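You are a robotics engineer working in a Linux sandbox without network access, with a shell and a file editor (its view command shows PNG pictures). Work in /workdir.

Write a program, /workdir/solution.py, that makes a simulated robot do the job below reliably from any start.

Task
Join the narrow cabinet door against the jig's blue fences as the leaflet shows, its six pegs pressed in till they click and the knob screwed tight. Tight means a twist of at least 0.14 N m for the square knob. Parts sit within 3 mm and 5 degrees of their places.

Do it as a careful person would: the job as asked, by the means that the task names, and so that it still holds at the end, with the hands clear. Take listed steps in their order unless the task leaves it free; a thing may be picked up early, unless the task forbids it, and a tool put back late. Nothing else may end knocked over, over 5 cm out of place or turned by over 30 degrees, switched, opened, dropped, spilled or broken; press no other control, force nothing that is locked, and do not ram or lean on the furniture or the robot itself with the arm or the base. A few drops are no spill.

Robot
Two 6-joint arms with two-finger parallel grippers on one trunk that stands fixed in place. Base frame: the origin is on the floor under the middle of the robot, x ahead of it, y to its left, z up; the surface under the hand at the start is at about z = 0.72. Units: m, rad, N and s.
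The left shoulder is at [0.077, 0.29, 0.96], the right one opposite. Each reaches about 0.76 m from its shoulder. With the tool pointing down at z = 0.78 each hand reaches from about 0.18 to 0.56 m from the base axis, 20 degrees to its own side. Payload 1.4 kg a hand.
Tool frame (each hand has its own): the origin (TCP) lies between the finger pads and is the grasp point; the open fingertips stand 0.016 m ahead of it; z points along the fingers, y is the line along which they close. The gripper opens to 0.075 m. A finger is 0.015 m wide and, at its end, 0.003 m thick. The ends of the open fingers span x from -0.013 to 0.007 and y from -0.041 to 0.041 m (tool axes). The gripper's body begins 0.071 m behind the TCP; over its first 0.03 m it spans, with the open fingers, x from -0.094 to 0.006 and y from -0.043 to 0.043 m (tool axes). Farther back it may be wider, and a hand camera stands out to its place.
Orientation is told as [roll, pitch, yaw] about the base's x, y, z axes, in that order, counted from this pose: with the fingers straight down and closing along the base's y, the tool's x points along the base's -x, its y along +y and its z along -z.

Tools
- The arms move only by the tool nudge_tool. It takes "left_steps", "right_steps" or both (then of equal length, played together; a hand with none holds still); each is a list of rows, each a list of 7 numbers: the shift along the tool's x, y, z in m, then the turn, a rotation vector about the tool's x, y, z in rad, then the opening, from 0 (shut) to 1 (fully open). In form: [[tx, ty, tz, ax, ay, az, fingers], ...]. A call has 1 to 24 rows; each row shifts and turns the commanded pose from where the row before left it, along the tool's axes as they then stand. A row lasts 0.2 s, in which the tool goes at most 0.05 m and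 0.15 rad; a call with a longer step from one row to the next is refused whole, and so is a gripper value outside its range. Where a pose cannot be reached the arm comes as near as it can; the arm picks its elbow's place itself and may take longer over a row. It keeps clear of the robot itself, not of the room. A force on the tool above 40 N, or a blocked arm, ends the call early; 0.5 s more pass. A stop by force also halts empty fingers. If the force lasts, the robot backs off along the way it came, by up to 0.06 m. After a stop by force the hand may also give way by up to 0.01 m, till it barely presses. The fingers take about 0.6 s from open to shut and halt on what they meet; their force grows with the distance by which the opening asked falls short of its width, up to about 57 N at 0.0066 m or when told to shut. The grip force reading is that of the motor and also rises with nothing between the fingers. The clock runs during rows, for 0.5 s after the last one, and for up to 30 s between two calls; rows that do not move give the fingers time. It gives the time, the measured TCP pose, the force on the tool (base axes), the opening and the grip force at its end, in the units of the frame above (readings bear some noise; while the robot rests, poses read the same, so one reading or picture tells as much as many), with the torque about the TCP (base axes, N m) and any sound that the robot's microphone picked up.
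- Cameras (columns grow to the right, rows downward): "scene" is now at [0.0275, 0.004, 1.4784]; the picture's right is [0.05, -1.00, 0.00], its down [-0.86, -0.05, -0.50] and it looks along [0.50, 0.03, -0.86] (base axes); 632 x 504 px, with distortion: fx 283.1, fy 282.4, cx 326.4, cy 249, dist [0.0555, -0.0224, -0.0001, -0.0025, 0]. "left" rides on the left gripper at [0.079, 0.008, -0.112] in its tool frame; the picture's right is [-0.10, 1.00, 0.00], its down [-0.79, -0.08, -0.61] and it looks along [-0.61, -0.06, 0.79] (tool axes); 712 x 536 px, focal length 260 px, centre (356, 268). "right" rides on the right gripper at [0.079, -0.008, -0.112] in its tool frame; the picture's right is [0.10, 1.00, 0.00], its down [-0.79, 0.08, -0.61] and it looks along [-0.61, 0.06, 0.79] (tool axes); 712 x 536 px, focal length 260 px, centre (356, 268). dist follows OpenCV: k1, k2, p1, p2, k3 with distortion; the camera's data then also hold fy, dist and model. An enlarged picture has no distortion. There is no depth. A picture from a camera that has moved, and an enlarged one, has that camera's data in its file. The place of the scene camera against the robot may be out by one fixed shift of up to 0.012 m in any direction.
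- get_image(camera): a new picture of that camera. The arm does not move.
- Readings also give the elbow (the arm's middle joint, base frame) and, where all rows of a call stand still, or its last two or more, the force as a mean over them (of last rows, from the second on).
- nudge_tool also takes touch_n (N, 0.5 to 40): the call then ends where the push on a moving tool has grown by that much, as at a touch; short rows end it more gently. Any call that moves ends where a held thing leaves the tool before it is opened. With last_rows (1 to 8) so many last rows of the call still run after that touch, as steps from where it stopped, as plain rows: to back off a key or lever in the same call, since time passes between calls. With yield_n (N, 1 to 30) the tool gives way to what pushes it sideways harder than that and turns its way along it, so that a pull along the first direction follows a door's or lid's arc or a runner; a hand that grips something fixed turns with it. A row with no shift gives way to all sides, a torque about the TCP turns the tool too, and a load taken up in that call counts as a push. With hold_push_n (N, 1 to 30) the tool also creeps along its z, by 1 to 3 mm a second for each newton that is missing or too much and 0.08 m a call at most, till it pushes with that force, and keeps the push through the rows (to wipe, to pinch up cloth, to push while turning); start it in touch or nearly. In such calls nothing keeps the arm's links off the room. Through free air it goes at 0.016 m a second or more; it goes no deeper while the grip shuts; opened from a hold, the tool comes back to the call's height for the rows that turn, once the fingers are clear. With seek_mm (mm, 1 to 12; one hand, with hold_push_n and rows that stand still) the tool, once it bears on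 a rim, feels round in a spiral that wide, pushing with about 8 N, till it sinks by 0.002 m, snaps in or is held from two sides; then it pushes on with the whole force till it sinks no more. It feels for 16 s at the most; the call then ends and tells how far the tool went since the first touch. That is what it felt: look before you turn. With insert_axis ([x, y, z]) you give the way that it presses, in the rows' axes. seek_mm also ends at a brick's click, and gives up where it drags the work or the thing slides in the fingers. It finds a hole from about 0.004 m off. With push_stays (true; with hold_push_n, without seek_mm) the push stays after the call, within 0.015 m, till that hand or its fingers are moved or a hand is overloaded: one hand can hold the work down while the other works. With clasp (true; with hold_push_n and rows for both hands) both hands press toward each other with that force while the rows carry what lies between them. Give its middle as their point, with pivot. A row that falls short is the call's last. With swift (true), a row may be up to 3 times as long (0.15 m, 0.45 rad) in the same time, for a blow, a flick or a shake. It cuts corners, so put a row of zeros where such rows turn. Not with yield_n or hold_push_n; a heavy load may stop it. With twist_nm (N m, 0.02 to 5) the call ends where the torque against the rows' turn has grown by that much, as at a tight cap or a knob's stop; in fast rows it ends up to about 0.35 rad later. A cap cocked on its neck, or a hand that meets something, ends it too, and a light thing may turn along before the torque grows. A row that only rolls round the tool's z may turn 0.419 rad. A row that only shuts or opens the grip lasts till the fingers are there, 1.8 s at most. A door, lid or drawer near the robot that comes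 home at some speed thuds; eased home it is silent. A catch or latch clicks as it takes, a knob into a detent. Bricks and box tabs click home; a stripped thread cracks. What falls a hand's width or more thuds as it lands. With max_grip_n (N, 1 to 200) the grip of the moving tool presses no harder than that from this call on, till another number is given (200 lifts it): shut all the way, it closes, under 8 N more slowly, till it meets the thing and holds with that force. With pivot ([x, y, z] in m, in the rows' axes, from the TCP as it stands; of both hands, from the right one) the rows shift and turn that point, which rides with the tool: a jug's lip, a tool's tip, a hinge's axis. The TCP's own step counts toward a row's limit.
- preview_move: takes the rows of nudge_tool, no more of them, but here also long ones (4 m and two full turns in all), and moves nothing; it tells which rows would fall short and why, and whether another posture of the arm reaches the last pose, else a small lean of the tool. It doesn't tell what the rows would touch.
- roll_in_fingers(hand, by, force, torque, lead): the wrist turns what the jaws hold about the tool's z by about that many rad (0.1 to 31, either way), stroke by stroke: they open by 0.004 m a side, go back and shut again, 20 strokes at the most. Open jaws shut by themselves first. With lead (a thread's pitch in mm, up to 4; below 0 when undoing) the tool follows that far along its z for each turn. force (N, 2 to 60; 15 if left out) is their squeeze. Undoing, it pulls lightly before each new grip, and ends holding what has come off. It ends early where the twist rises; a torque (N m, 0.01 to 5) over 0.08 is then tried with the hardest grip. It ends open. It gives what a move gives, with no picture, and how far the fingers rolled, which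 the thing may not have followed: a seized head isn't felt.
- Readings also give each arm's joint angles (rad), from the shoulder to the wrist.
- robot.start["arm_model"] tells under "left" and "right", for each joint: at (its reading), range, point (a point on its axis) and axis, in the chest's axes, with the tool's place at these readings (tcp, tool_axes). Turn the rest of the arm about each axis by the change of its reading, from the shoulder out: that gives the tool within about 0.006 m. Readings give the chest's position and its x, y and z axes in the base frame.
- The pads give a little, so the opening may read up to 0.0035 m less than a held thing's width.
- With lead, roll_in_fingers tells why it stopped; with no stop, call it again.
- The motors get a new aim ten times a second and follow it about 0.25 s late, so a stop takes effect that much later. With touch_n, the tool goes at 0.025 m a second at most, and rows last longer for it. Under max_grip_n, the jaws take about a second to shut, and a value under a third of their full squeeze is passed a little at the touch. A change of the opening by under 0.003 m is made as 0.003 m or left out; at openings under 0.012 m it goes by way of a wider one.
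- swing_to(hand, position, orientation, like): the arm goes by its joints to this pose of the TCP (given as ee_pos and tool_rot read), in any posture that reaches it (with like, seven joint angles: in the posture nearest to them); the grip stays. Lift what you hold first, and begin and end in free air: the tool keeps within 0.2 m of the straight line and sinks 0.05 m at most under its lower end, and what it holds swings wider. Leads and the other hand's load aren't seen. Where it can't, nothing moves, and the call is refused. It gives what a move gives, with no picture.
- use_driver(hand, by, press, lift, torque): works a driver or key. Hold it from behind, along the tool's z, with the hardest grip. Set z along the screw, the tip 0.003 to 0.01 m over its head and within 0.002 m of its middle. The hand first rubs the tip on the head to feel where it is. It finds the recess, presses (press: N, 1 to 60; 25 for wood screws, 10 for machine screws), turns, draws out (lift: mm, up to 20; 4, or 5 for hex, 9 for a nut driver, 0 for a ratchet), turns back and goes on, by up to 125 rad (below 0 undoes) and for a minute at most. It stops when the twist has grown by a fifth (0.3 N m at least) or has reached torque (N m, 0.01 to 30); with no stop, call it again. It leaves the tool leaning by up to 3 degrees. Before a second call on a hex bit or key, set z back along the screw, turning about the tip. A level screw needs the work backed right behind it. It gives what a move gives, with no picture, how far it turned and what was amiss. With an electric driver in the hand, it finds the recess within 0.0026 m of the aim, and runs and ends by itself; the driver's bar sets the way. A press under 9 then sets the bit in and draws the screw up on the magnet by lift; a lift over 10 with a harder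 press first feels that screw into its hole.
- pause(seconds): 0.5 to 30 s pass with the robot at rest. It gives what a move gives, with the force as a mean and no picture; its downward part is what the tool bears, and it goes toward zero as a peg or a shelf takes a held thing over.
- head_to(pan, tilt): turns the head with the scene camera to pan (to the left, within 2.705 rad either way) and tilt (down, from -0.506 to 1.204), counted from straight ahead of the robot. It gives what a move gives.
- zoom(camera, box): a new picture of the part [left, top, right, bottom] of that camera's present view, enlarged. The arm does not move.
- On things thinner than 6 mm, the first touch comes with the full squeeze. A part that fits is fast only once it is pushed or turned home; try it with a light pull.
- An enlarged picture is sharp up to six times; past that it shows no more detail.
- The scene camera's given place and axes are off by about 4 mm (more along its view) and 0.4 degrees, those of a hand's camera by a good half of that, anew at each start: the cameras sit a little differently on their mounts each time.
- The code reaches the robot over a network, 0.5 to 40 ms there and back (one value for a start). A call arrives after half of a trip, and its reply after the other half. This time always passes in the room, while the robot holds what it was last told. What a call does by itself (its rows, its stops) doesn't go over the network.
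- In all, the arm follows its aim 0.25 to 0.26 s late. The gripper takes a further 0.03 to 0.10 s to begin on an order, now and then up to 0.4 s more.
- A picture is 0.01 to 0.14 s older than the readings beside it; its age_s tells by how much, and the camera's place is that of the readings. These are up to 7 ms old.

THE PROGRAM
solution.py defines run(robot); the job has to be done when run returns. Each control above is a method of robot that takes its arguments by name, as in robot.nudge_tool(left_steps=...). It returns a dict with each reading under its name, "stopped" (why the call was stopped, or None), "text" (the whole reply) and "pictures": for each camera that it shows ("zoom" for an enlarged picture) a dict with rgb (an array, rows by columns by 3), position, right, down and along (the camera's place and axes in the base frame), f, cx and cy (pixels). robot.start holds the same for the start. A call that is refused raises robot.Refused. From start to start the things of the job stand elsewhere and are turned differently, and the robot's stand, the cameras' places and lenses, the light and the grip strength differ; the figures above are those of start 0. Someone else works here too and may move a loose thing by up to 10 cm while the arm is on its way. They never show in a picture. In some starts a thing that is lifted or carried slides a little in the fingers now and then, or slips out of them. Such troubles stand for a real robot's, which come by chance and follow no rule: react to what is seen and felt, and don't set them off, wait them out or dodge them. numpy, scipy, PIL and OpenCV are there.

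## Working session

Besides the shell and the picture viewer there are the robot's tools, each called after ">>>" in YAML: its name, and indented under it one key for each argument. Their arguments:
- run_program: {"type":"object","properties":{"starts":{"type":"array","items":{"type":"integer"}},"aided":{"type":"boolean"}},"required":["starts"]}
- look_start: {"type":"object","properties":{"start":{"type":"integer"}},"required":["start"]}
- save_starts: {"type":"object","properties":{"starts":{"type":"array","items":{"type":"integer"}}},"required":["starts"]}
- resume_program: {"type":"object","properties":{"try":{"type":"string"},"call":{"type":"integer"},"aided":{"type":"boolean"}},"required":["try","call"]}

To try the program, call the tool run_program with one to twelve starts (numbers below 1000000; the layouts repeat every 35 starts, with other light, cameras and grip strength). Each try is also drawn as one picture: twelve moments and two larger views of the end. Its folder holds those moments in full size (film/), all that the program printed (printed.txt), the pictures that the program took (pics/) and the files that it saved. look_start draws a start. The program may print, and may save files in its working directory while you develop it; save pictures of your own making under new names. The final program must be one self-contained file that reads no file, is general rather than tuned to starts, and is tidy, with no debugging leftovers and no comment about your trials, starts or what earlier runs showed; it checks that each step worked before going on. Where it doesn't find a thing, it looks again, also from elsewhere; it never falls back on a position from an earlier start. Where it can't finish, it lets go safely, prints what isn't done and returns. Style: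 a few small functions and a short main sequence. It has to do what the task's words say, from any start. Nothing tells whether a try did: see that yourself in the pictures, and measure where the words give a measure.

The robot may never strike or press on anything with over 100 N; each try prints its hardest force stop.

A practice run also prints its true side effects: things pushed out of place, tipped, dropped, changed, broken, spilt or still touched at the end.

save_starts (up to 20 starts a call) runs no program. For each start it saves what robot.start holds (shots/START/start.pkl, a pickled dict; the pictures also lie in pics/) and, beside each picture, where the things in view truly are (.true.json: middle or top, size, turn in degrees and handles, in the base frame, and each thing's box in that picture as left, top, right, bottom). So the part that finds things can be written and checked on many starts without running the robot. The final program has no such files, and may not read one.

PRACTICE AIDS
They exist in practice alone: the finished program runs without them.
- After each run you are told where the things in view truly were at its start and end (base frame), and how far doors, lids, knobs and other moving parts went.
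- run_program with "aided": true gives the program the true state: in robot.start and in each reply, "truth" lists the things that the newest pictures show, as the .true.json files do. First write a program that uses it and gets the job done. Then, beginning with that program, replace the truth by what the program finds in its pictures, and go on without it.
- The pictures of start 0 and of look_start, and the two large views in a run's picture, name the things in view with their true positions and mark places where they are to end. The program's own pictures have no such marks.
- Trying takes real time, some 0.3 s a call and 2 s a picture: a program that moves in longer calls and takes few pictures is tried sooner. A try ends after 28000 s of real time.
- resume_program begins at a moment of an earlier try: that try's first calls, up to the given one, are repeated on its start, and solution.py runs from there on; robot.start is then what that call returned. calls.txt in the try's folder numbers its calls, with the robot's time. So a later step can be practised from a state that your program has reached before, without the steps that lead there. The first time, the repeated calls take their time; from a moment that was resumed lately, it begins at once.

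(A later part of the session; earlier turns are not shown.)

```bash
cd /workdir; cat src/50_bench.py
```

```text
# ---------------------------------------------------------------- the bench and what lies on it

PARTS = ["stile", "stile", "rail", "rail", "knob rail", "panel", "panel", "knob", "holder"] + ["peg"] * 6
STATIONS = [(0.36, 0.1, 0, -22), (0.36, 0.38, 0, -22), (0.5, 0.15, 0, 12), (0.5, 0.38, 0, 12), (0.5, 0.3, -1.3, -10)]
TIP_SIDES = [(5.5, 16), (-5.2, 15), (-23.2, -6), (-70, -61), (6, -61), (6, -6)]


def finger_points():
    """Points on the edges of the finger on the +y side when shut, with the room that each needs."""
    corners = np.array([(x, np.interp(-z, (-16, 6, 61), (3.2, 6, 26)), z) for x, z in TIP_SIDES])
    shares = [np.linspace(0, 1, n, endpoint=False)[:, None] for n in (4, 8, 6, 1, 6, 8)]
    outer = np.vstack([a + (b - a) * share for a, b, share in zip(corners, np.roll(corners, -1, 0), shares)])
    points = np.vstack([outer, outer * (1, 0, 1)]) / 1000
    return points, np.interp(-points[:, 2], (0, 0.05), (0.0, 0.003))


FINGER_POINTS, FINGER_ROOM = finger_points()
BODY_POINTS = np.array([(x, y, z) for x in (-94, -60, -25, 6) for y in np.linspace(-43, 43, 7) for z in (-71, -101)]) / 1000
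BODY_ROOM = np.interp(BODY_POINTS[:, 0], (-0.094, -0.025), (0.0115, 0.003))
STALK_POINTS = np.array([(79, 0, -114), (60, 0, -119), (40, 0, -124), (20, 0, -129), (-44, 0, -140), (-44, 0, -190)]) / 1000
STALK_ROOM = [0.017, 0.01, 0.01, 0.01, 0.045, 0.055]


def hand_points(opening, body_room=BODY_ROOM):
    finger = FINGER_POINTS + (0, opening / 2, 0)
    return (np.vstack([finger, finger * (1, -1, 1), BODY_POINTS, STALK_POINTS]),
            np.r_[FINGER_ROOM, FINGER_ROOM, body_room, STALK_ROOM])


BASE_PLATE = block("base plate", -1, 0.19, -0.45, 0.45, 0.81, 0.92)


def plate_gaps(arm, q):
    """The room between the hand and the robot's own base plate, which the robot judges by its readings."""
    return clearance(arm.chain(q)[0], *hand_points(0.05, BODY_ROOM.clip(max=0.003)), [BASE_PLATE])


class Bench:
    """What is known about the table, the things on it and the arms."""

    def __init__(self, robot):
        self.robot, self.arms = robot, [Arm(robot, "left"), Arm(robot, "right")]
        self.loose, self.joined, self.lost = [], [], []
        self.active, self.focus, self.play, self.whim = None, None, FIXED, 0.0
        for arm in self.arms:
            arm.swing(arm.parking)
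        robot.head_to(pan=0.0, tilt=1.04)
        self.scene = Picture(robot.get_image(camera="scene")["pictures"]["scene"])
        picture = self.head_picture()
        view = Overview(picture, picture.told, [TRUNK])
        self.jig = view.find_jig()
        if self.jig.match < 0.6:
            raise Trouble("the jig is not in sight")
        self.leaflet, self.head = view.find_leaflet(self.jig), view.camera
        self.left = view.table_edge(apply(self.jig.pose, (-0.05, 0.05, 0)), (0, 1, 0))[1]
        self.furnish()
        self.find_loose(self.overview(picture, self.head, [TRUNK]))
        self.front = min(apply(thing.pose, thing.shape.skin)[:, 0].min() for thing in self.things)

    def overview(self, picture, camera, cover):
        return Overview(picture, camera, [self.leaflet, *cover], self.left)

    def furnish(self):
        self.furniture = [self.leaflet, block("chest", self.jig.place[0] - 0.14, 2, self.left, 2, 0, TABLE + 0.125)]

    @property
    def things(self):
        """All that stands on the table."""
        return [thing for thing in (self.jig, *self.joined, *self.loose) if all(thing is not arm.held for arm in self.arms)]

    def head_zoom(self, points):
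        pixels = self.scene.pixels(self.scene.told, points)
        middle = (pixels.min(0) + pixels.max(0)) / 2
        half = self.scene.size / 2 * max(1 / 6, ((np.ptp(pixels, axis=0) + 8) / self.scene.size).max())
        return self.robot.zoom(camera="scene", box=np.r_[middle - half, middle + half].tolist())["pictures"]["zoom"]

    def head_picture(self):
        tiles = itertools.product(((0.17, 0.45), (0.45, 0.83)), ((-0.6, -0.19), (-0.19, 0.19), (0.19, 0.6)))
        return mosaic([self.head_zoom(box(*xs, *ys, TABLE, TABLE)) for xs, ys in tiles])

    def missing(self):
        return list((Counter(PARTS) - Counter(thing.kind for thing in self.joined + self.loose)).elements())

    def find_loose(self, view):
        """Looks for the missing things: lying flat anywhere, and fallen near where one of their kind was lost."""
        found = view.find_parts([kind for kind in self.missing() if kind != "peg"], self.things)
        lost = {thing.kind for thing in self.lost} - {"peg", "holder"}
        self.loose += [thing for thing in found if thing.kind not in lost]
        for kind in (kind for kind in self.missing() if kind in lost):
            rivals = [thing for thing in found if thing.kind == kind and not any(overlap(thing, other) for other in self.things)]
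            places = [thing.place for thing in self.lost if thing.kind == kind][-2:]
            self.loose += view.find_fallen(kind, places, rivals, self.things)
        self.loose += view.find_pegs(self.missing().count("peg"), self.things)
        debug("found", self, view)

    def survey(self, by_head=True):
        """Keeps the things that are still where they were, and looks for the others and the last one handled anew."""
        self.use(None)
        view = self.overview(self.head_picture(), self.head, [TRUNK])
        if self.play.size:
            Fit([view.picture], self.head, np.eye(4), FIXED, [(thing, FIXED) for thing in self.joined],
                self.loose, self.joined, 3 * self.play).search().refine().move_group()
        while 0 < len(self.joined) <= len(SLOTS) and not all(map(view.covers_board, self.joined)):
            self.loose, self.play = self.loose + [self.joined.pop()], FIXED
        for thing in list(self.loose):
            if thing.kind == "peg" or thing is self.focus or not view.still_there(thing, self.things):
                self.loose.remove(thing)
                self.lost.append(thing)
        if by_head:
            self.find_loose(view)

    def search(self, kind):
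        """Looks with the hands' cameras from above several parts of the table, till such a thing is found."""
        stations = [(arm, pose((x, y * arm.sign, 0.95), tool_axes(yaw * arm.sign, tilt * DEG)))
                    for x, y, yaw, tilt in STATIONS for arm in self.arms]
        lost = [thing.place for thing in self.lost if thing.kind == kind][-1:] or [(0.5, -0.3, 0) if kind == "peg" else (0.2, 0, 0)]
        for arm, station in sorted(stations, key=lambda pair: norm(pair[1][:3, 3] + 0.1 * pair[1][:3, 2] - lost[0])):
            if strain(self, arm, station[None], 0.075, [])[0] < np.inf:
                arm.opening = 0.075
                self.travel(arm, station)
                self.look(arm)
                self.find_loose(self.overview(arm.wide_picture(), arm.pose @ arm.mount, gripper_things(arm.pose, arm.width)))
                if any(thing.kind == kind for thing in self.loose):
                    return
        raise Trouble(f"no {kind} is in sight")

    def inspect(self, part, root):
        """Parks the hands and measures a part against the jig in an enlarged picture of the head camera."""
        self.use(None)
        self.focus = part
        picture = Picture(self.head_zoom(apply(self.jig.pose, box(-0.165, 0.02, -0.35, 0.024, 0.012, 0.03))))
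        loose = [(part, root)] + [(thing, FIXED) for thing in self.joined if thing is not part and self.play.size]
        fit = Fit([picture], self.head, np.eye(4), spread(0.0005, 0.0005, 0, 0, 0, 0), loose,
                  self.things_but(*dict(loose)), self.joined, 2 * self.play).search()
        fit.keep()
        loose = [(part, root), (self.jig, FIXED)] + [(thing, self.looseness(thing)) for thing in self.joined if thing is not part]
        fit = Fit([picture], self.head, np.eye(4), spread(0.0005, 0.0005, 0.0005, 0, 0, 0.001), loose,
                  group=self.joined, play=self.play).refine((4, 3, 3, 2))
        debug("inspect", fit, part)
        if fit.matches[0] < 0.5:
            raise Trouble(f"the {part.kind} is not where it should be")
        fit.keep()

    def any(self, kind):
        """A loose thing of this kind."""
        if all(thing.kind != kind for thing in self.loose):
            self.search(kind)
        return next(thing for thing in self.loose if thing.kind == kind)

    def things_but(self, *these):
        return [thing for thing in self.things if all(thing is not other for other in these)]

    def obstacles(self, *ignore):
        return self.things_but(*ignore) + self.furniture + [TABLE_TOP]

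    def use(self, arm):
        """Only one arm at a time is over the table."""
        if self.active not in (None, arm):
            other, here = self.active, self.active.pose
            other.follow(other.solve(straight(here, shifted(here, UP * max(0.0, TABLE + 0.16 - here[2, 3]))), other.q)[0], 0.8)
            other.swing(other.parking)
        self.active = arm

    def room(self, tools, opening, ignore=()):
        """How far a hand stays from everything at each of these poses."""
        return clearance(tools, *hand_points(opening), self.obstacles(*ignore))

    def gaps(self, tools, arm):
        """The same for this arm's hand as it is, with what it holds."""
        gaps = self.room(tools, max(arm.opening, arm.width))
        if arm.held:
            gaps = np.minimum(gaps, clearance(tools, apply(inverse(arm.hold), arm.held.shape.skin), 0.0, self.obstacles()))
        return gaps

    def heights(self, arm, tools):
        """The least heights at which the hand passes over everything along these poses, with gentle slopes."""
        lifts = np.arange(0, 0.16, 0.007)
        gaps = self.gaps(shifted(tools, lifts[:, None, None] * UP).reshape(-1, 4, 4), arm).reshape(len(lifts), -1)
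        needed = tools[:, 2, 3] + lifts[(gaps >= np.minimum(0.012, gaps.max(0) - 0.001)).argmax(0)]
        legs = twist_to(tools[:-1], tools[1:])
        way = np.r_[0, np.cumsum(norm(legs[:, :2]) + 0.1 * norm(legs[:, 3:]))]
        apart = (np.abs(way - way[:, None]) - 0.02).clip(0)
        return np.maximum(tools[:, 2, 3], np.where(needed > tools[:, 2, 3], needed - 0.6 * apart, 0).max(1))

    def travel(self, arm, target):
        """Lifts the hand just enough to pass over everything, and brings it to the target."""
        self.use(arm)
        here, (end, miss), best = arm.pose, arm.solve(target), (0.0, None)
        if miss > 0.003:
            raise Trouble("the place is out of reach")
        across = np.linspace(arm.q, end, int(np.abs(end - arm.q).max() / 0.025) + 2)
        level = arm.true(across)[0]
        level[:, 2, 3] = np.maximum(level[:, 2, 3] * (not arm.held), np.linspace(here[2, 3], target[2, 3], len(level)))
        heights = self.heights(arm, level)
        for lift in (0.0, 0.015, 0.03, 0.05, 0.08, 0.12, 0.18):
            level[:, 2, 3] = np.maximum(heights, min(here[2, 3], target[2, 3]) + lift)
            up, down = arm.solve(straight(here, level[0]), arm.q)[0], arm.solve(straight(level[-1], target), end)[0]
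            path = np.vstack([up, arm.solve(level, across, 8)[0], down])
            gaps = np.minimum(self.gaps(arm.true(path)[0], arm), plate_gaps(arm, path) + 0.005)
            gap = gaps[len(up):-len(down)].min()
            legs_free = gaps[:len(up)].min() > min(0, gaps[0]) - 0.002 and gaps[-len(down):].min() > 0
            if legs_free and gap > best[0] and np.abs(np.diff(path, axis=0)).max() < 0.3:
                best = gap, path
            if best[0] > 0.01:
                break
        if best[0] < 0.002:
            raise Trouble("there is no free way")
        if not arm.follow(best[1], 0.4 if arm.held else 0.9):
            raise Trouble("the hand was stopped on its way")

    def look(self, arm, focus=None, root=FIXED, close=None):
        """Fits the things in the hand's picture, and in one enlarged around the close points; the arm learns from it.

        Tells how well the focus matched.
        """
        self.picture = arm.picture()
        pictures = [self.picture] + ([] if close is None else [arm.picture(close, 0.012)])
        tool, loose = arm.pose, [(focus, root)] if focus else []
        for thing in self.things:
            seen = self.picture.within(self.picture.pixels(tool @ arm.mount, apply(thing.pose, thing.shape.points))).mean()
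            size = thing.shape.radius * self.picture.f / norm(thing.place - tool[:3, 3])
            if thing is not focus and seen > 0.05 and size > 20:
                loose.append((thing, FIXED))
        cover = [self.leaflet, *gripper_things(tool, arm.width)]
        if arm.held:
            arm.held.pose = tool @ inverse(arm.hold)
            cover.append(arm.held)
        rough = Fit(pictures, tool, arm.mount, arm.doubt(arm.q), loose, cover, self.joined, self.play).search()
        loose = [(thing, root if thing in (focus, self.jig) else self.looseness(thing)) for thing, root in loose]
        fit = Fit(pictures, tool, arm.mount, arm.doubt(arm.q), loose, cover, self.joined, self.play)
        fit.guess[:len(rough.guess)] = rough.guess
        fit.refine()
        debug("look", fit, arm, focus)
        if fit.overall < 0.45:
            return 0.0
        arm.learn(arm.q, fit)
        fit.move_group()
        if focus and fit.matches[0] > 0.45:
            focus.pose = fit.poses()[1]
        return fit.matches[0] if focus else fit.overall

    def looseness(self, thing):
        shift = 0.0005 if thing in self.joined else 0.001
        return sliding(shift, min(0.03, 0.6 * shift / thing.shape.radius))

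    def calibrate(self, arm):
        """A few looks at the jig from different sides teach the arm its errors."""
        middle = apply(self.jig.pose, (-0.11, -0.165 + 0.04 * arm.sign, 0))
        ahead = np.arctan2(*(middle - arm.pivots[0])[1::-1])
        views = [((-0.05, 0, 0.17), 0, 12), ((-0.02, 0.05, 0.11), -0.7, 25), ((-0.05, -0.05, 0.1), 0.7, 15),
                 ((-0.03, 0, 0.08), 0, 30)]
        mounted, good = False, 0
        for offset, yaw, tilt in views * 2:
            targets = np.array([pose(middle + offset, tool_axes(ahead + yaw, (tilt + more) * DEG)) for more in range(0, 31, 5)])
            self.travel(arm, targets[(strain(self, arm, targets, 0.075, []) + 0.2 * np.arange(len(targets))).argmin()])
            mounted = mounted or arm.find_mount()
            good += self.look(arm) > 0.6
            if mounted and good == len(views):
                return
        raise Trouble(f"the {arm.side} camera does not match what it sees")
```

```bash
cd /workdir; cat src/60_carry.py
```

```text
# ---------------------------------------------------------------- picking up and putting down

HOVER = 0.035
SQUEEZE = 35
RESTS = {"peg": [on_side(0.007)], "knob": [np.eye(4), on_side(0.015)]}
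TILTS = np.r_[-40, -37, -33, -28, -20:41:10, 45, 50, 54] * DEG
Grip = namedtuple("Grip", "hold width opening cost")


@functools.cache
def pinch(tilt, depth):
    """A point of the pad near its tip and this high above its lowest corner, from the tool's origin."""
    axes = tool_axes(0, tilt)
    corners = np.array([(x, 0, z) for x, z in TIP_SIDES]) @ axes.T / 1000
    level = corners[:, 2].min() + depth
    back, front = sorted((a + (b - a) * (level - a[2]) / (b[2] - a[2]) for a, b in zip(corners, np.roll(corners, 1, 0))
                          if (a[2] < level) != (b[2] < level)), key=lambda end: end @ axes[:, 2])
    return front + (back - front) * min(0.5, 0.007 / norm(back - front))


def hand_at(point, across, tilt, depth):
    """The hand with its pads at the point, closing along the line across, and tilted about that line."""
    ahead = np.cross(across, UP) / norm(across[:2])
    axes = np.c_[ahead, across, np.cross(ahead, across)]
    return pose(point - axes @ pinch(tilt, depth), axes @ tool_axes(0, tilt))


def level_line(yaw):
    return np.array([np.cos(yaw), np.sin(yaw), 0])


def peg_spots(peg):
    """Where the fingers may meet a peg: point, the line along which they close, its width, the pads' depth, a cost."""
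    if abs(peg.pose[2, 2]) > 0.7:
        return [(peg.place + 0.001 * UP, level_line(k * 15 * DEG), 0.014, 0.004, 0) for k in range(24)]
    lines = [level_line(np.arctan2(peg.pose[0, 2], -peg.pose[1, 2]) + k * 15 * DEG) for k in range(24)]
    return ([(apply(peg.pose, (0, 0, 0.0036)), lines[k], 0.014, 0.0056, 0) for k in (0, 12)]
            + [(apply(peg.pose, (0, 0, -0.006)), lines[k], 0.022, 0.0056, 12) for k in (6, 18)]
            + [(peg.place, lines[k], 0.018, 0.0056, 15 + abs(wrap(k, 12))) for k in range(24) if 0 < abs(wrap(k, 12)) < 5])


def part_spots(part):
    """The same for the other things; one that does not lie flat may also be taken with less of the pads."""
    spots = {"stile": [((0, y, 0.01), 0, 0.042, 0.007, abs(y) * 40) for y in (0, -0.025, 0.025, -0.06, 0.06)],
             "panel": [((0, y, 0.01), 0, 0.058, 0.0075, abs(y) * 30) for y in (0, -0.02, 0.02)],
             "knob": [((0, 0, 0.021), yaw, 0.03, 0.007, 0) for yaw in (0, 90)]}.get(part.kind, [((0, 0, 0.01), 90, 0.04, 0.007, 0)])
    skews = (0,) if part.kind in ("stile", "panel") else (0, -15, 15, -30, 30)
    return [(apply(part.pose, point), part.pose[:3, :3] @ level_line((yaw + flip + skew) * DEG), width + abs(skew) / 2000,
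             depth - less, cost + (skew != 0) * 15 + abs(skew) / 5 + 1000 * less)
            for point, yaw, width, depth, cost in spots for flip in (0, 180) for skew in skews
            for less in ((0,) if lies_flat(part.pose) else (0, 0.004))]


def grips_of(thing):
    back, (spots, play) = inverse(thing.pose), (peg_spots, 0.007) if thing.kind == "peg" else (part_spots, 0.011)
    return [Grip(back @ hand_at(point, across, tilt, depth), width, width + play, cost + (tilt - 0.3) ** 2 / 2)
            for point, across, width, depth, cost in spots(thing) if abs(across[2]) < 0.7 for tilt in TILTS]


def strain(bench, arm, tools, opening, ignore):
    """A cost for having the hand at each of these poses: endless out of reach or in collision."""
    costs = np.full(len(tools), np.inf)
    wrists = apply(tools, [(-0.044, 0, -0.19)])[:, 0]
    some = np.flatnonzero((norm(wrists - arm.pivots[0]) < 0.64) & (tools[:, 2, 2] < -0.4) & (tools[:, 2, 0] < 0.67))
    if len(some):
        q, miss = arm.solve(tools[some])
        some, q = some[miss < 3e-4], q[miss < 3e-4]
    if len(some):
        above, miss = arm.solve(shifted(tools[some], (HOVER + 0.01) * UP), q, 6)
        some, q, above = some[miss < 3e-4], q[miss < 3e-4], above[miss < 3e-4]
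    if len(some):
        slack = np.minimum(q - arm.limits[0], arm.limits[1] - q)
        gaps = np.minimum(bench.room(tools[some], opening, ignore), np.minimum(plate_gaps(arm, q), plate_gaps(arm, above)) / 6)
        costs[some] = np.where(gaps > 0, 4 * np.exp(-slack / 0.12).sum(1) + 12 * np.exp(-gaps.clip(0) / 0.001), np.inf)
    return costs


def strains(bench, arm, thing, grips, places):
    """The strain of each grip (rows) with the thing at each place (columns)."""
    costs = np.full((len(grips), len(places)), np.inf)
    for opening in {grip.opening for grip in grips}:
        rows = [k for k, grip in enumerate(grips) if grip.opening == opening]
        tools = places[None] @ np.array([grips[k].hold for k in rows])[:, None]
        costs[rows] = strain(bench, arm, tools.reshape(-1, 4, 4), opening, [thing]).reshape(len(rows), -1)
    return costs


def squared(kind, hold):
    """The hold once the shut fingers have turned the thing square to them; a peg's is then told from above."""
    across = np.arctan2(hold[1, 1], hold[0, 1])
    if kind != "peg":
        return flat(0, 0, 0, -wrap(across, np.pi / 2)) @ hold
    hold = flat(0, 0, 0, np.pi / 2 - across) @ hold
    return hold if hold[0, 2] < 0 else flat(0, 0, 0, np.pi) @ hold


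class Route:
    """Ways to bring a thing of some kind to one of the goals, if need be by putting it down and taking it anew."""

    def __init__(self, bench, kind, goals, goal_costs=0.0):
        self.bench, self.kind, self.goals = bench, kind, np.array(goals)
        self.goal_costs = goal_costs + bench.whim * RANDOM.random(len(goals))

    def to_goals(self, arm, thing, grips):
        costs = np.full((len(grips), len(self.goals)), np.inf)
        exact = [k for k, grip in enumerate(grips) if grip.cost < 10]
        costs[exact] = strains(self.bench, arm, thing, [grips[k] for k in exact], self.goals)
        others = [other for other in self.bench.loose if other is not thing and other.kind != "holder"]
        return costs + np.where(clearance(self.goals, thing.shape.skin, 0.0, others) > 0, self.goal_costs, np.inf)

    def stops(self, thing):
        """Free places on the table and on the jig's board, and for each what it costs to go on from there."""
        options = [self.stops_at(thing, rest) for rest in RESTS.get(self.kind, [np.eye(4)])]
        return [np.concatenate(column) for column in zip(*options)]

    def stops_at(self, thing, rest):
        bench = self.bench
        spots = [(x, y, TABLE) for x in np.arange(max(bench.front + 0.02, 0.25), bench.jig.place[0] - 0.03, 0.04)
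                 for y in np.arange(-0.2, min(0.21, bench.left - 0.08), 0.05)]
        places = np.array([flat(*spot, yaw) @ rest for spot in spots for yaw in np.arange(12) * 30 * DEG])
        places = places[clearance(places, thing.shape.skin, 0.0, bench.things_but(thing) + bench.furniture) > 0.018]
        if self.kind not in ("peg", "stile"):
            more = np.array([bench.jig.pose @ flat(-0.115, y, BOARD - TABLE, yaw) @ rest
                             for y in np.arange(-0.32, -0.07, 0.04) for yaw in np.arange(12) * 30 * DEG])
            places = np.vstack([places, more[clearance(more, thing.shape.skin, 0.0, bench.things_but(thing, bench.jig)) > 0.012]])
        if not len(places):
            raise Trouble("there is no room to put anything down")
        grips, onward = grips_of(Thing(self.kind, flat(0, 0, TABLE) @ rest)), np.full(len(places), np.inf)
        for arm in bench.arms:
            costs = self.to_goals(arm, thing, grips).min(1) + [grip.cost for grip in grips]
            best = [k for k in np.argsort(costs)[:8] if costs[k] < np.inf]
            if best:
                there = strains(bench, arm, thing, [grips[k] for k in best], places) + costs[best, None]
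                onward = np.minimum(onward, there.min(0))
        return places, np.minimum(onward, 100 + 50 * norm(places[:, :2, 3] - (0.33, 0)))

    def first_grip(self):
        """The arm, thing and grip that begin the easiest way."""
        options = []
        for thing, arm in itertools.product(self.bench.loose, self.bench.arms):
            if thing.kind == self.kind:
                grips = grips_of(thing)
                costs = strains(self.bench, arm, thing, grips, thing.pose[None])[:, 0] + [grip.cost for grip in grips]
                costs += self.bench.whim * RANDOM.random(len(costs))
                best = [k for k in np.argsort(costs)[:40] if costs[k] < np.inf]
                grips = [self.as_held(grips[k]) for k in best], [grips[k] for k in best]
                if best:
                    options.append((arm, thing, *grips, costs[best], self.to_goals(arm, thing, grips[0]).min(1)))
        if not options:
            return None
        if min((costs + onward).min() for *_, costs, onward in options) > 18:
            places, onward = self.stops(options[0][1])
            places, onward = places[np.argsort(onward)[:120]], np.sort(onward)[:120]
            for arm, thing, held, _, _, direct in options:
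                by_stop = (strains(self.bench, arm, thing, held[:12], places) + onward).min(1) + 10
                direct[:12] = np.minimum(direct[:12], by_stop)
        arm, thing, _, grips, costs, onward = min(options, key=lambda o: (o[4] + o[5].clip(max=999)).min())
        debug("plan", self.kind, arm.side, (costs + onward.clip(max=999)).min(), costs[(costs + onward.clip(max=999)).argmin()])
        return arm, thing, grips[(costs + onward.clip(max=999)).argmin()]

    def as_held(self, grip):
        if self.kind == "peg" and grip.cost >= 10:
            return grip
        return grip._replace(hold=squared(self.kind, grip.hold), cost=0)

    def fetch(self):
        """Gives the arm that then holds such a thing, and the goal that it reaches best."""
        for _ in range(6):
            thing = self.bench.any(self.kind)
            first = self.first_grip()
            if first is None:
                draw_out(self.bench, thing)
            if first is None or not pick(self.bench, *first):
                continue
            arm, thing, grip = first
            held = [self.as_held(grip)._replace(hold=arm.hold)]
            costs = self.to_goals(arm, thing, held)[0]
            if costs.min() < 18:
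                return arm, self.goals[costs.argmin()]
            places, onward = self.stops(thing)
            onward = onward + strains(self.bench, arm, thing, held, places)[0]
            if costs.min() < onward.min() + 10:
                return arm, self.goals[costs.argmin()]
            put_down(self.bench, arm, places[onward.argmin()] if onward.min() < np.inf else arm.origin)
        raise Trouble(f"the {self.kind} could not be brought into reach")


def fingertip_at(point, yaw, tilt):
    """The hand with the lowest edge of its shut fingers at the point."""
    spots = hand_points(0.0)[0][:2 * len(FINGER_POINTS)] @ tool_axes(yaw, tilt).T
    return pose(point - spots[spots[:, 2] < spots[:, 2].min() + 0.0003].mean(0), tool_axes(yaw, tilt))


def fingertip_along(bench, point, way, ignore):
    """The arm and its easiest poses for drawing a fingertip from the point along the way; it may straighten up meanwhile."""
    angles = np.array(list(itertools.product(np.arange(-90, 91, 15), np.arange(-37.5, 46, 7.5), (0, 21)))) * DEG
    tools = np.array([[fingertip_at(point + share * way, yaw, tilt + share * rise) for share in np.linspace(0, 1, 5)]
                      for yaw, tilt, rise in angles])
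    costs = np.array([strain(bench, arm, tools.reshape(-1, 4, 4), 0.0, ignore).reshape(-1, 5).mean(1)
                      + np.abs(angles) @ (0, 2, 8) + 2 * (arm is not bench.active) for arm in bench.arms])
    if costs.min() == np.inf:
        raise Trouble("no fingertip gets there")
    side, best = np.unravel_index(costs.argmin(), costs.shape)
    return bench.arms[side], tools[best]


def draw_out(bench, thing):
    """Presses a fingertip on a thing that no grip reaches, and slides it to where one does."""
    ways = np.vstack([ring(radius, 0, corners=12)[1:] for radius in (0.03, 0.05, 0.07, 0.09)])
    others, grips = bench.things_but(thing) + bench.furniture, [grip for grip in grips_of(thing) if grip.cost < 10]
    free = np.all([clearance(shifted(thing.pose, share * ways), thing.shape.skin, 0.0, others) > 0.01 * share
                   for share in (0.3, 0.6, 1)], 0)
    costs = np.min([strains(bench, arm, thing, grips, shifted(thing.pose, ways)).min(0) for arm in bench.arms], 0)
    costs = np.where(free, costs + 20 * norm(ways), np.inf)
    if costs.min() == np.inf or thing.kind == "peg":
        raise Trouble(f"the {thing.kind} can't be taken")
    way, (ahead, top) = ways[costs.argmin()], {"knob": (0.006, 0.025), "panel": (0.006, 0.019)}.get(thing.kind, (0.014, 0.019))
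    arm, tools = fingertip_along(bench, apply(thing.pose, top * UP) + ahead * way / norm(way), way, [thing])
    arm.opening, planned, bench.focus = 0.0, thing.place, thing
    bench.travel(arm, shifted(tools[0], HOVER * UP))
    find_again(bench, arm, thing)
    lower(arm, shifted(tools[0], thing.place - planned), force=4, beyond=0.005)
    tools = shifted(tools, -arm.miss(tools[0]))
    arm.move(*tools[1:], pace=0.15, hold_push_n=6)
    debug("drawn", arm.side, way, arm.miss(tools[-1]) * 1000, arm.force)
    thing.pose = shifted(thing.pose, (way - arm.miss(tools[-1])) * (1, 1, 0))
    arm.swing(arm.read)
    arm.move(shifted(arm.pose, HOVER * UP))


def lower(arm, target, point=(0, 0, 0), force=8, tolerance=0.001, beyond=0.0):
    """Straight down till a point that rides on the tool is where the target has it; the last of the way slowly."""
    if not arm.move(shifted(target, 0.007 * UP), pace=0.3, touch_n=16):
        raise Trouble("the hand met something on its way down")
    arm.creep(apply(target, point) - beyond * UP, point, force, tolerance)


def pick(bench, arm, thing, grip):
    """Takes the thing and lifts it; tells False if a close look shows that it lies otherwise than planned."""
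    planned = hover(bench, arm, thing, grip)
    if thing.kind == "peg":
        find_peg_again(bench, arm, thing)
    else:
        find_again(bench, arm, thing)
    change = twist_to(planned, thing.pose @ grip.hold)
    if norm(change[:3]) > 0.008 or norm(change[3:]) > 0.25:
        return False
    close_on(bench, arm, thing, grip)
    arm.origin = thing.pose
    arm.move(shifted(arm.pose, 0.018 * UP))
    check_hold(arm)
    return True


def hover(bench, arm, thing, grip):
    arm.opening, bench.focus = min(0.075, grip.opening + 0.016 * (thing.kind == "peg")), thing
    bench.travel(arm, shifted(thing.pose @ grip.hold, (HOVER + 0.01) * UP))
    return thing.pose @ grip.hold


def close_on(bench, arm, thing, grip):
    target = thing.pose @ grip.hold
    gaps = [bench.room(target[None], grip.opening + extra, [thing])[0] for extra in (0, 0.005, 0.01)]
    arm.opening = min(0.075, grip.opening + 0.005 * (np.array(gaps[1:]) > min(gaps[0], 0.002) - 1e-4).sum())
    arm.move(shifted(target, 0.025 * (UP - target[2, 1] * target[:3, 1])))
    if thing.kind == "peg":
        lower(arm, shifted(target, 0.008 * UP))
        bench.look(arm, thing, sliding(0.001, 0.05 * (abs(thing.pose[2, 2]) < 0.7)), apply(thing.pose, thing.shape.points))
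        target = thing.pose @ grip.hold
        arm.creep(target[:3, 3], force=4.5)
    else:
        lower(arm, target)
    debug("grasp", arm, thing, target)
    if norm(arm.miss(target)) > 0.004:
        raise Trouble(f"the fingers don't get round the {thing.kind}")
    if arm.force[2] > 4.5:
        arm.ease()
    arm.grip(0.0, max_grip_n=SQUEEZE)
    arm.held, arm.hold, arm.origin = thing, inverse(thing.pose) @ arm.pose, None
    if thing.kind != "peg" or grip.cost < 10:
        arm.hold = squared(thing.kind, arm.hold)
    if thing.kind != "peg":
        thing.pose = arm.pose @ inverse(arm.hold)
    arm.hold = arm.hold @ pose((0, inverse(arm.hold)[1, 3] - inverse(grip.hold)[1, 3], 0))


def find_again(bench, arm, thing, doubt=0.003):
    root = sliding(doubt, 0.8 * doubt / thing.shape.radius) if lies_flat(thing.pose) else tumbling(thing, 0.7 * doubt)
    if bench.look(arm, thing, root) < 0.5:
        raise Trouble(f"the {thing.kind} is not where it was")


def find_peg_again(bench, arm, peg):
    bench.look(arm)
    view = Overview(bench.picture, arm.pose @ arm.mount, gripper_things(arm.pose, arm.width))
    seen = view.peg_near(peg.place, [thing for thing in bench.things if thing is not peg])
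    debug("peg", view, peg, seen)
    if seen.match < 0.6:
        raise Trouble("the peg is not where it was")
    if abs(seen.pose[2, 2]) > 0.7 and seen.pose[2, 2] * peg.pose[2, 2] > 0.7:
        seen.pose = pose(seen.place, peg.pose[:3, :3])
    peg.pose = seen.pose


def check_hold(arm):
    """Sees how the thing sits in the fingers, and whether it has slid down. A peg is too small to show its distance."""
    if arm.width < 0.003:
        arm.lose()
    thing = Thing(arm.held.kind, inverse(arm.hold))
    picture = arm.picture(apply(arm.pose @ thing.pose, thing.shape.points), 0.008)
    fingers, down = gripper_things(np.eye(4), arm.width), np.r_[-arm.pose[2, :3], 0, 0, 0]
    loose = min(0.03, 0.001 / thing.shape.radius)
    root = spread(0.001, 0.0005, 0.001, 0.4 * loose, max(0.025, loose), max(0.015, 0.5 * loose))
    if thing.kind == "peg":
        sight = (thing.place - arm.mount[:3, 3]) / norm(thing.place - arm.mount[:3, 3])
        root[:3] -= 0.9 * np.outer(sight, sight @ root[:3])
    scales = np.array([1, 2, 2, 3, 3, 4, 6])
    fits = [Fit([picture], np.eye(4), arm.mount, FIXED, [(thing, np.c_[root * scale, down * 0.001 * (scale - 1)])],
                fingers).search().refine() for scale in scales]
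    fit = fits[np.argmax([fit.matches[0] for fit in fits] - 0.01 * scales - (0.12 if thing.kind == "peg" else 0.03) * (scales > 1))]
    debug("hold", fit, arm, thing)
    if fit.matches[0] > 0.55:
        arm.hold = inverse(fit.poses()[1])


def put_down(bench, arm, goal):
    thing = arm.held
    bench.travel(arm, shifted(goal @ arm.hold, (HOVER - 0.01) * UP))
    check_hold(arm)
    bench.look(arm)
    target, middle = goal @ arm.hold, inverse(arm.hold)[:3, 3]
    lower(arm, target, middle, 3, beyond=0.005)
    debug("put", arm, thing, goal)
    thing.pose = shifted(goal, -arm.miss(target, middle) * (1, 1, 0))
    let_go(arm)


def let_go(arm):
    arm.grip(arm.width + 0.008)
    arm.held = arm.origin = None
    arm.move(shifted(arm.pose, HOVER * UP))
```

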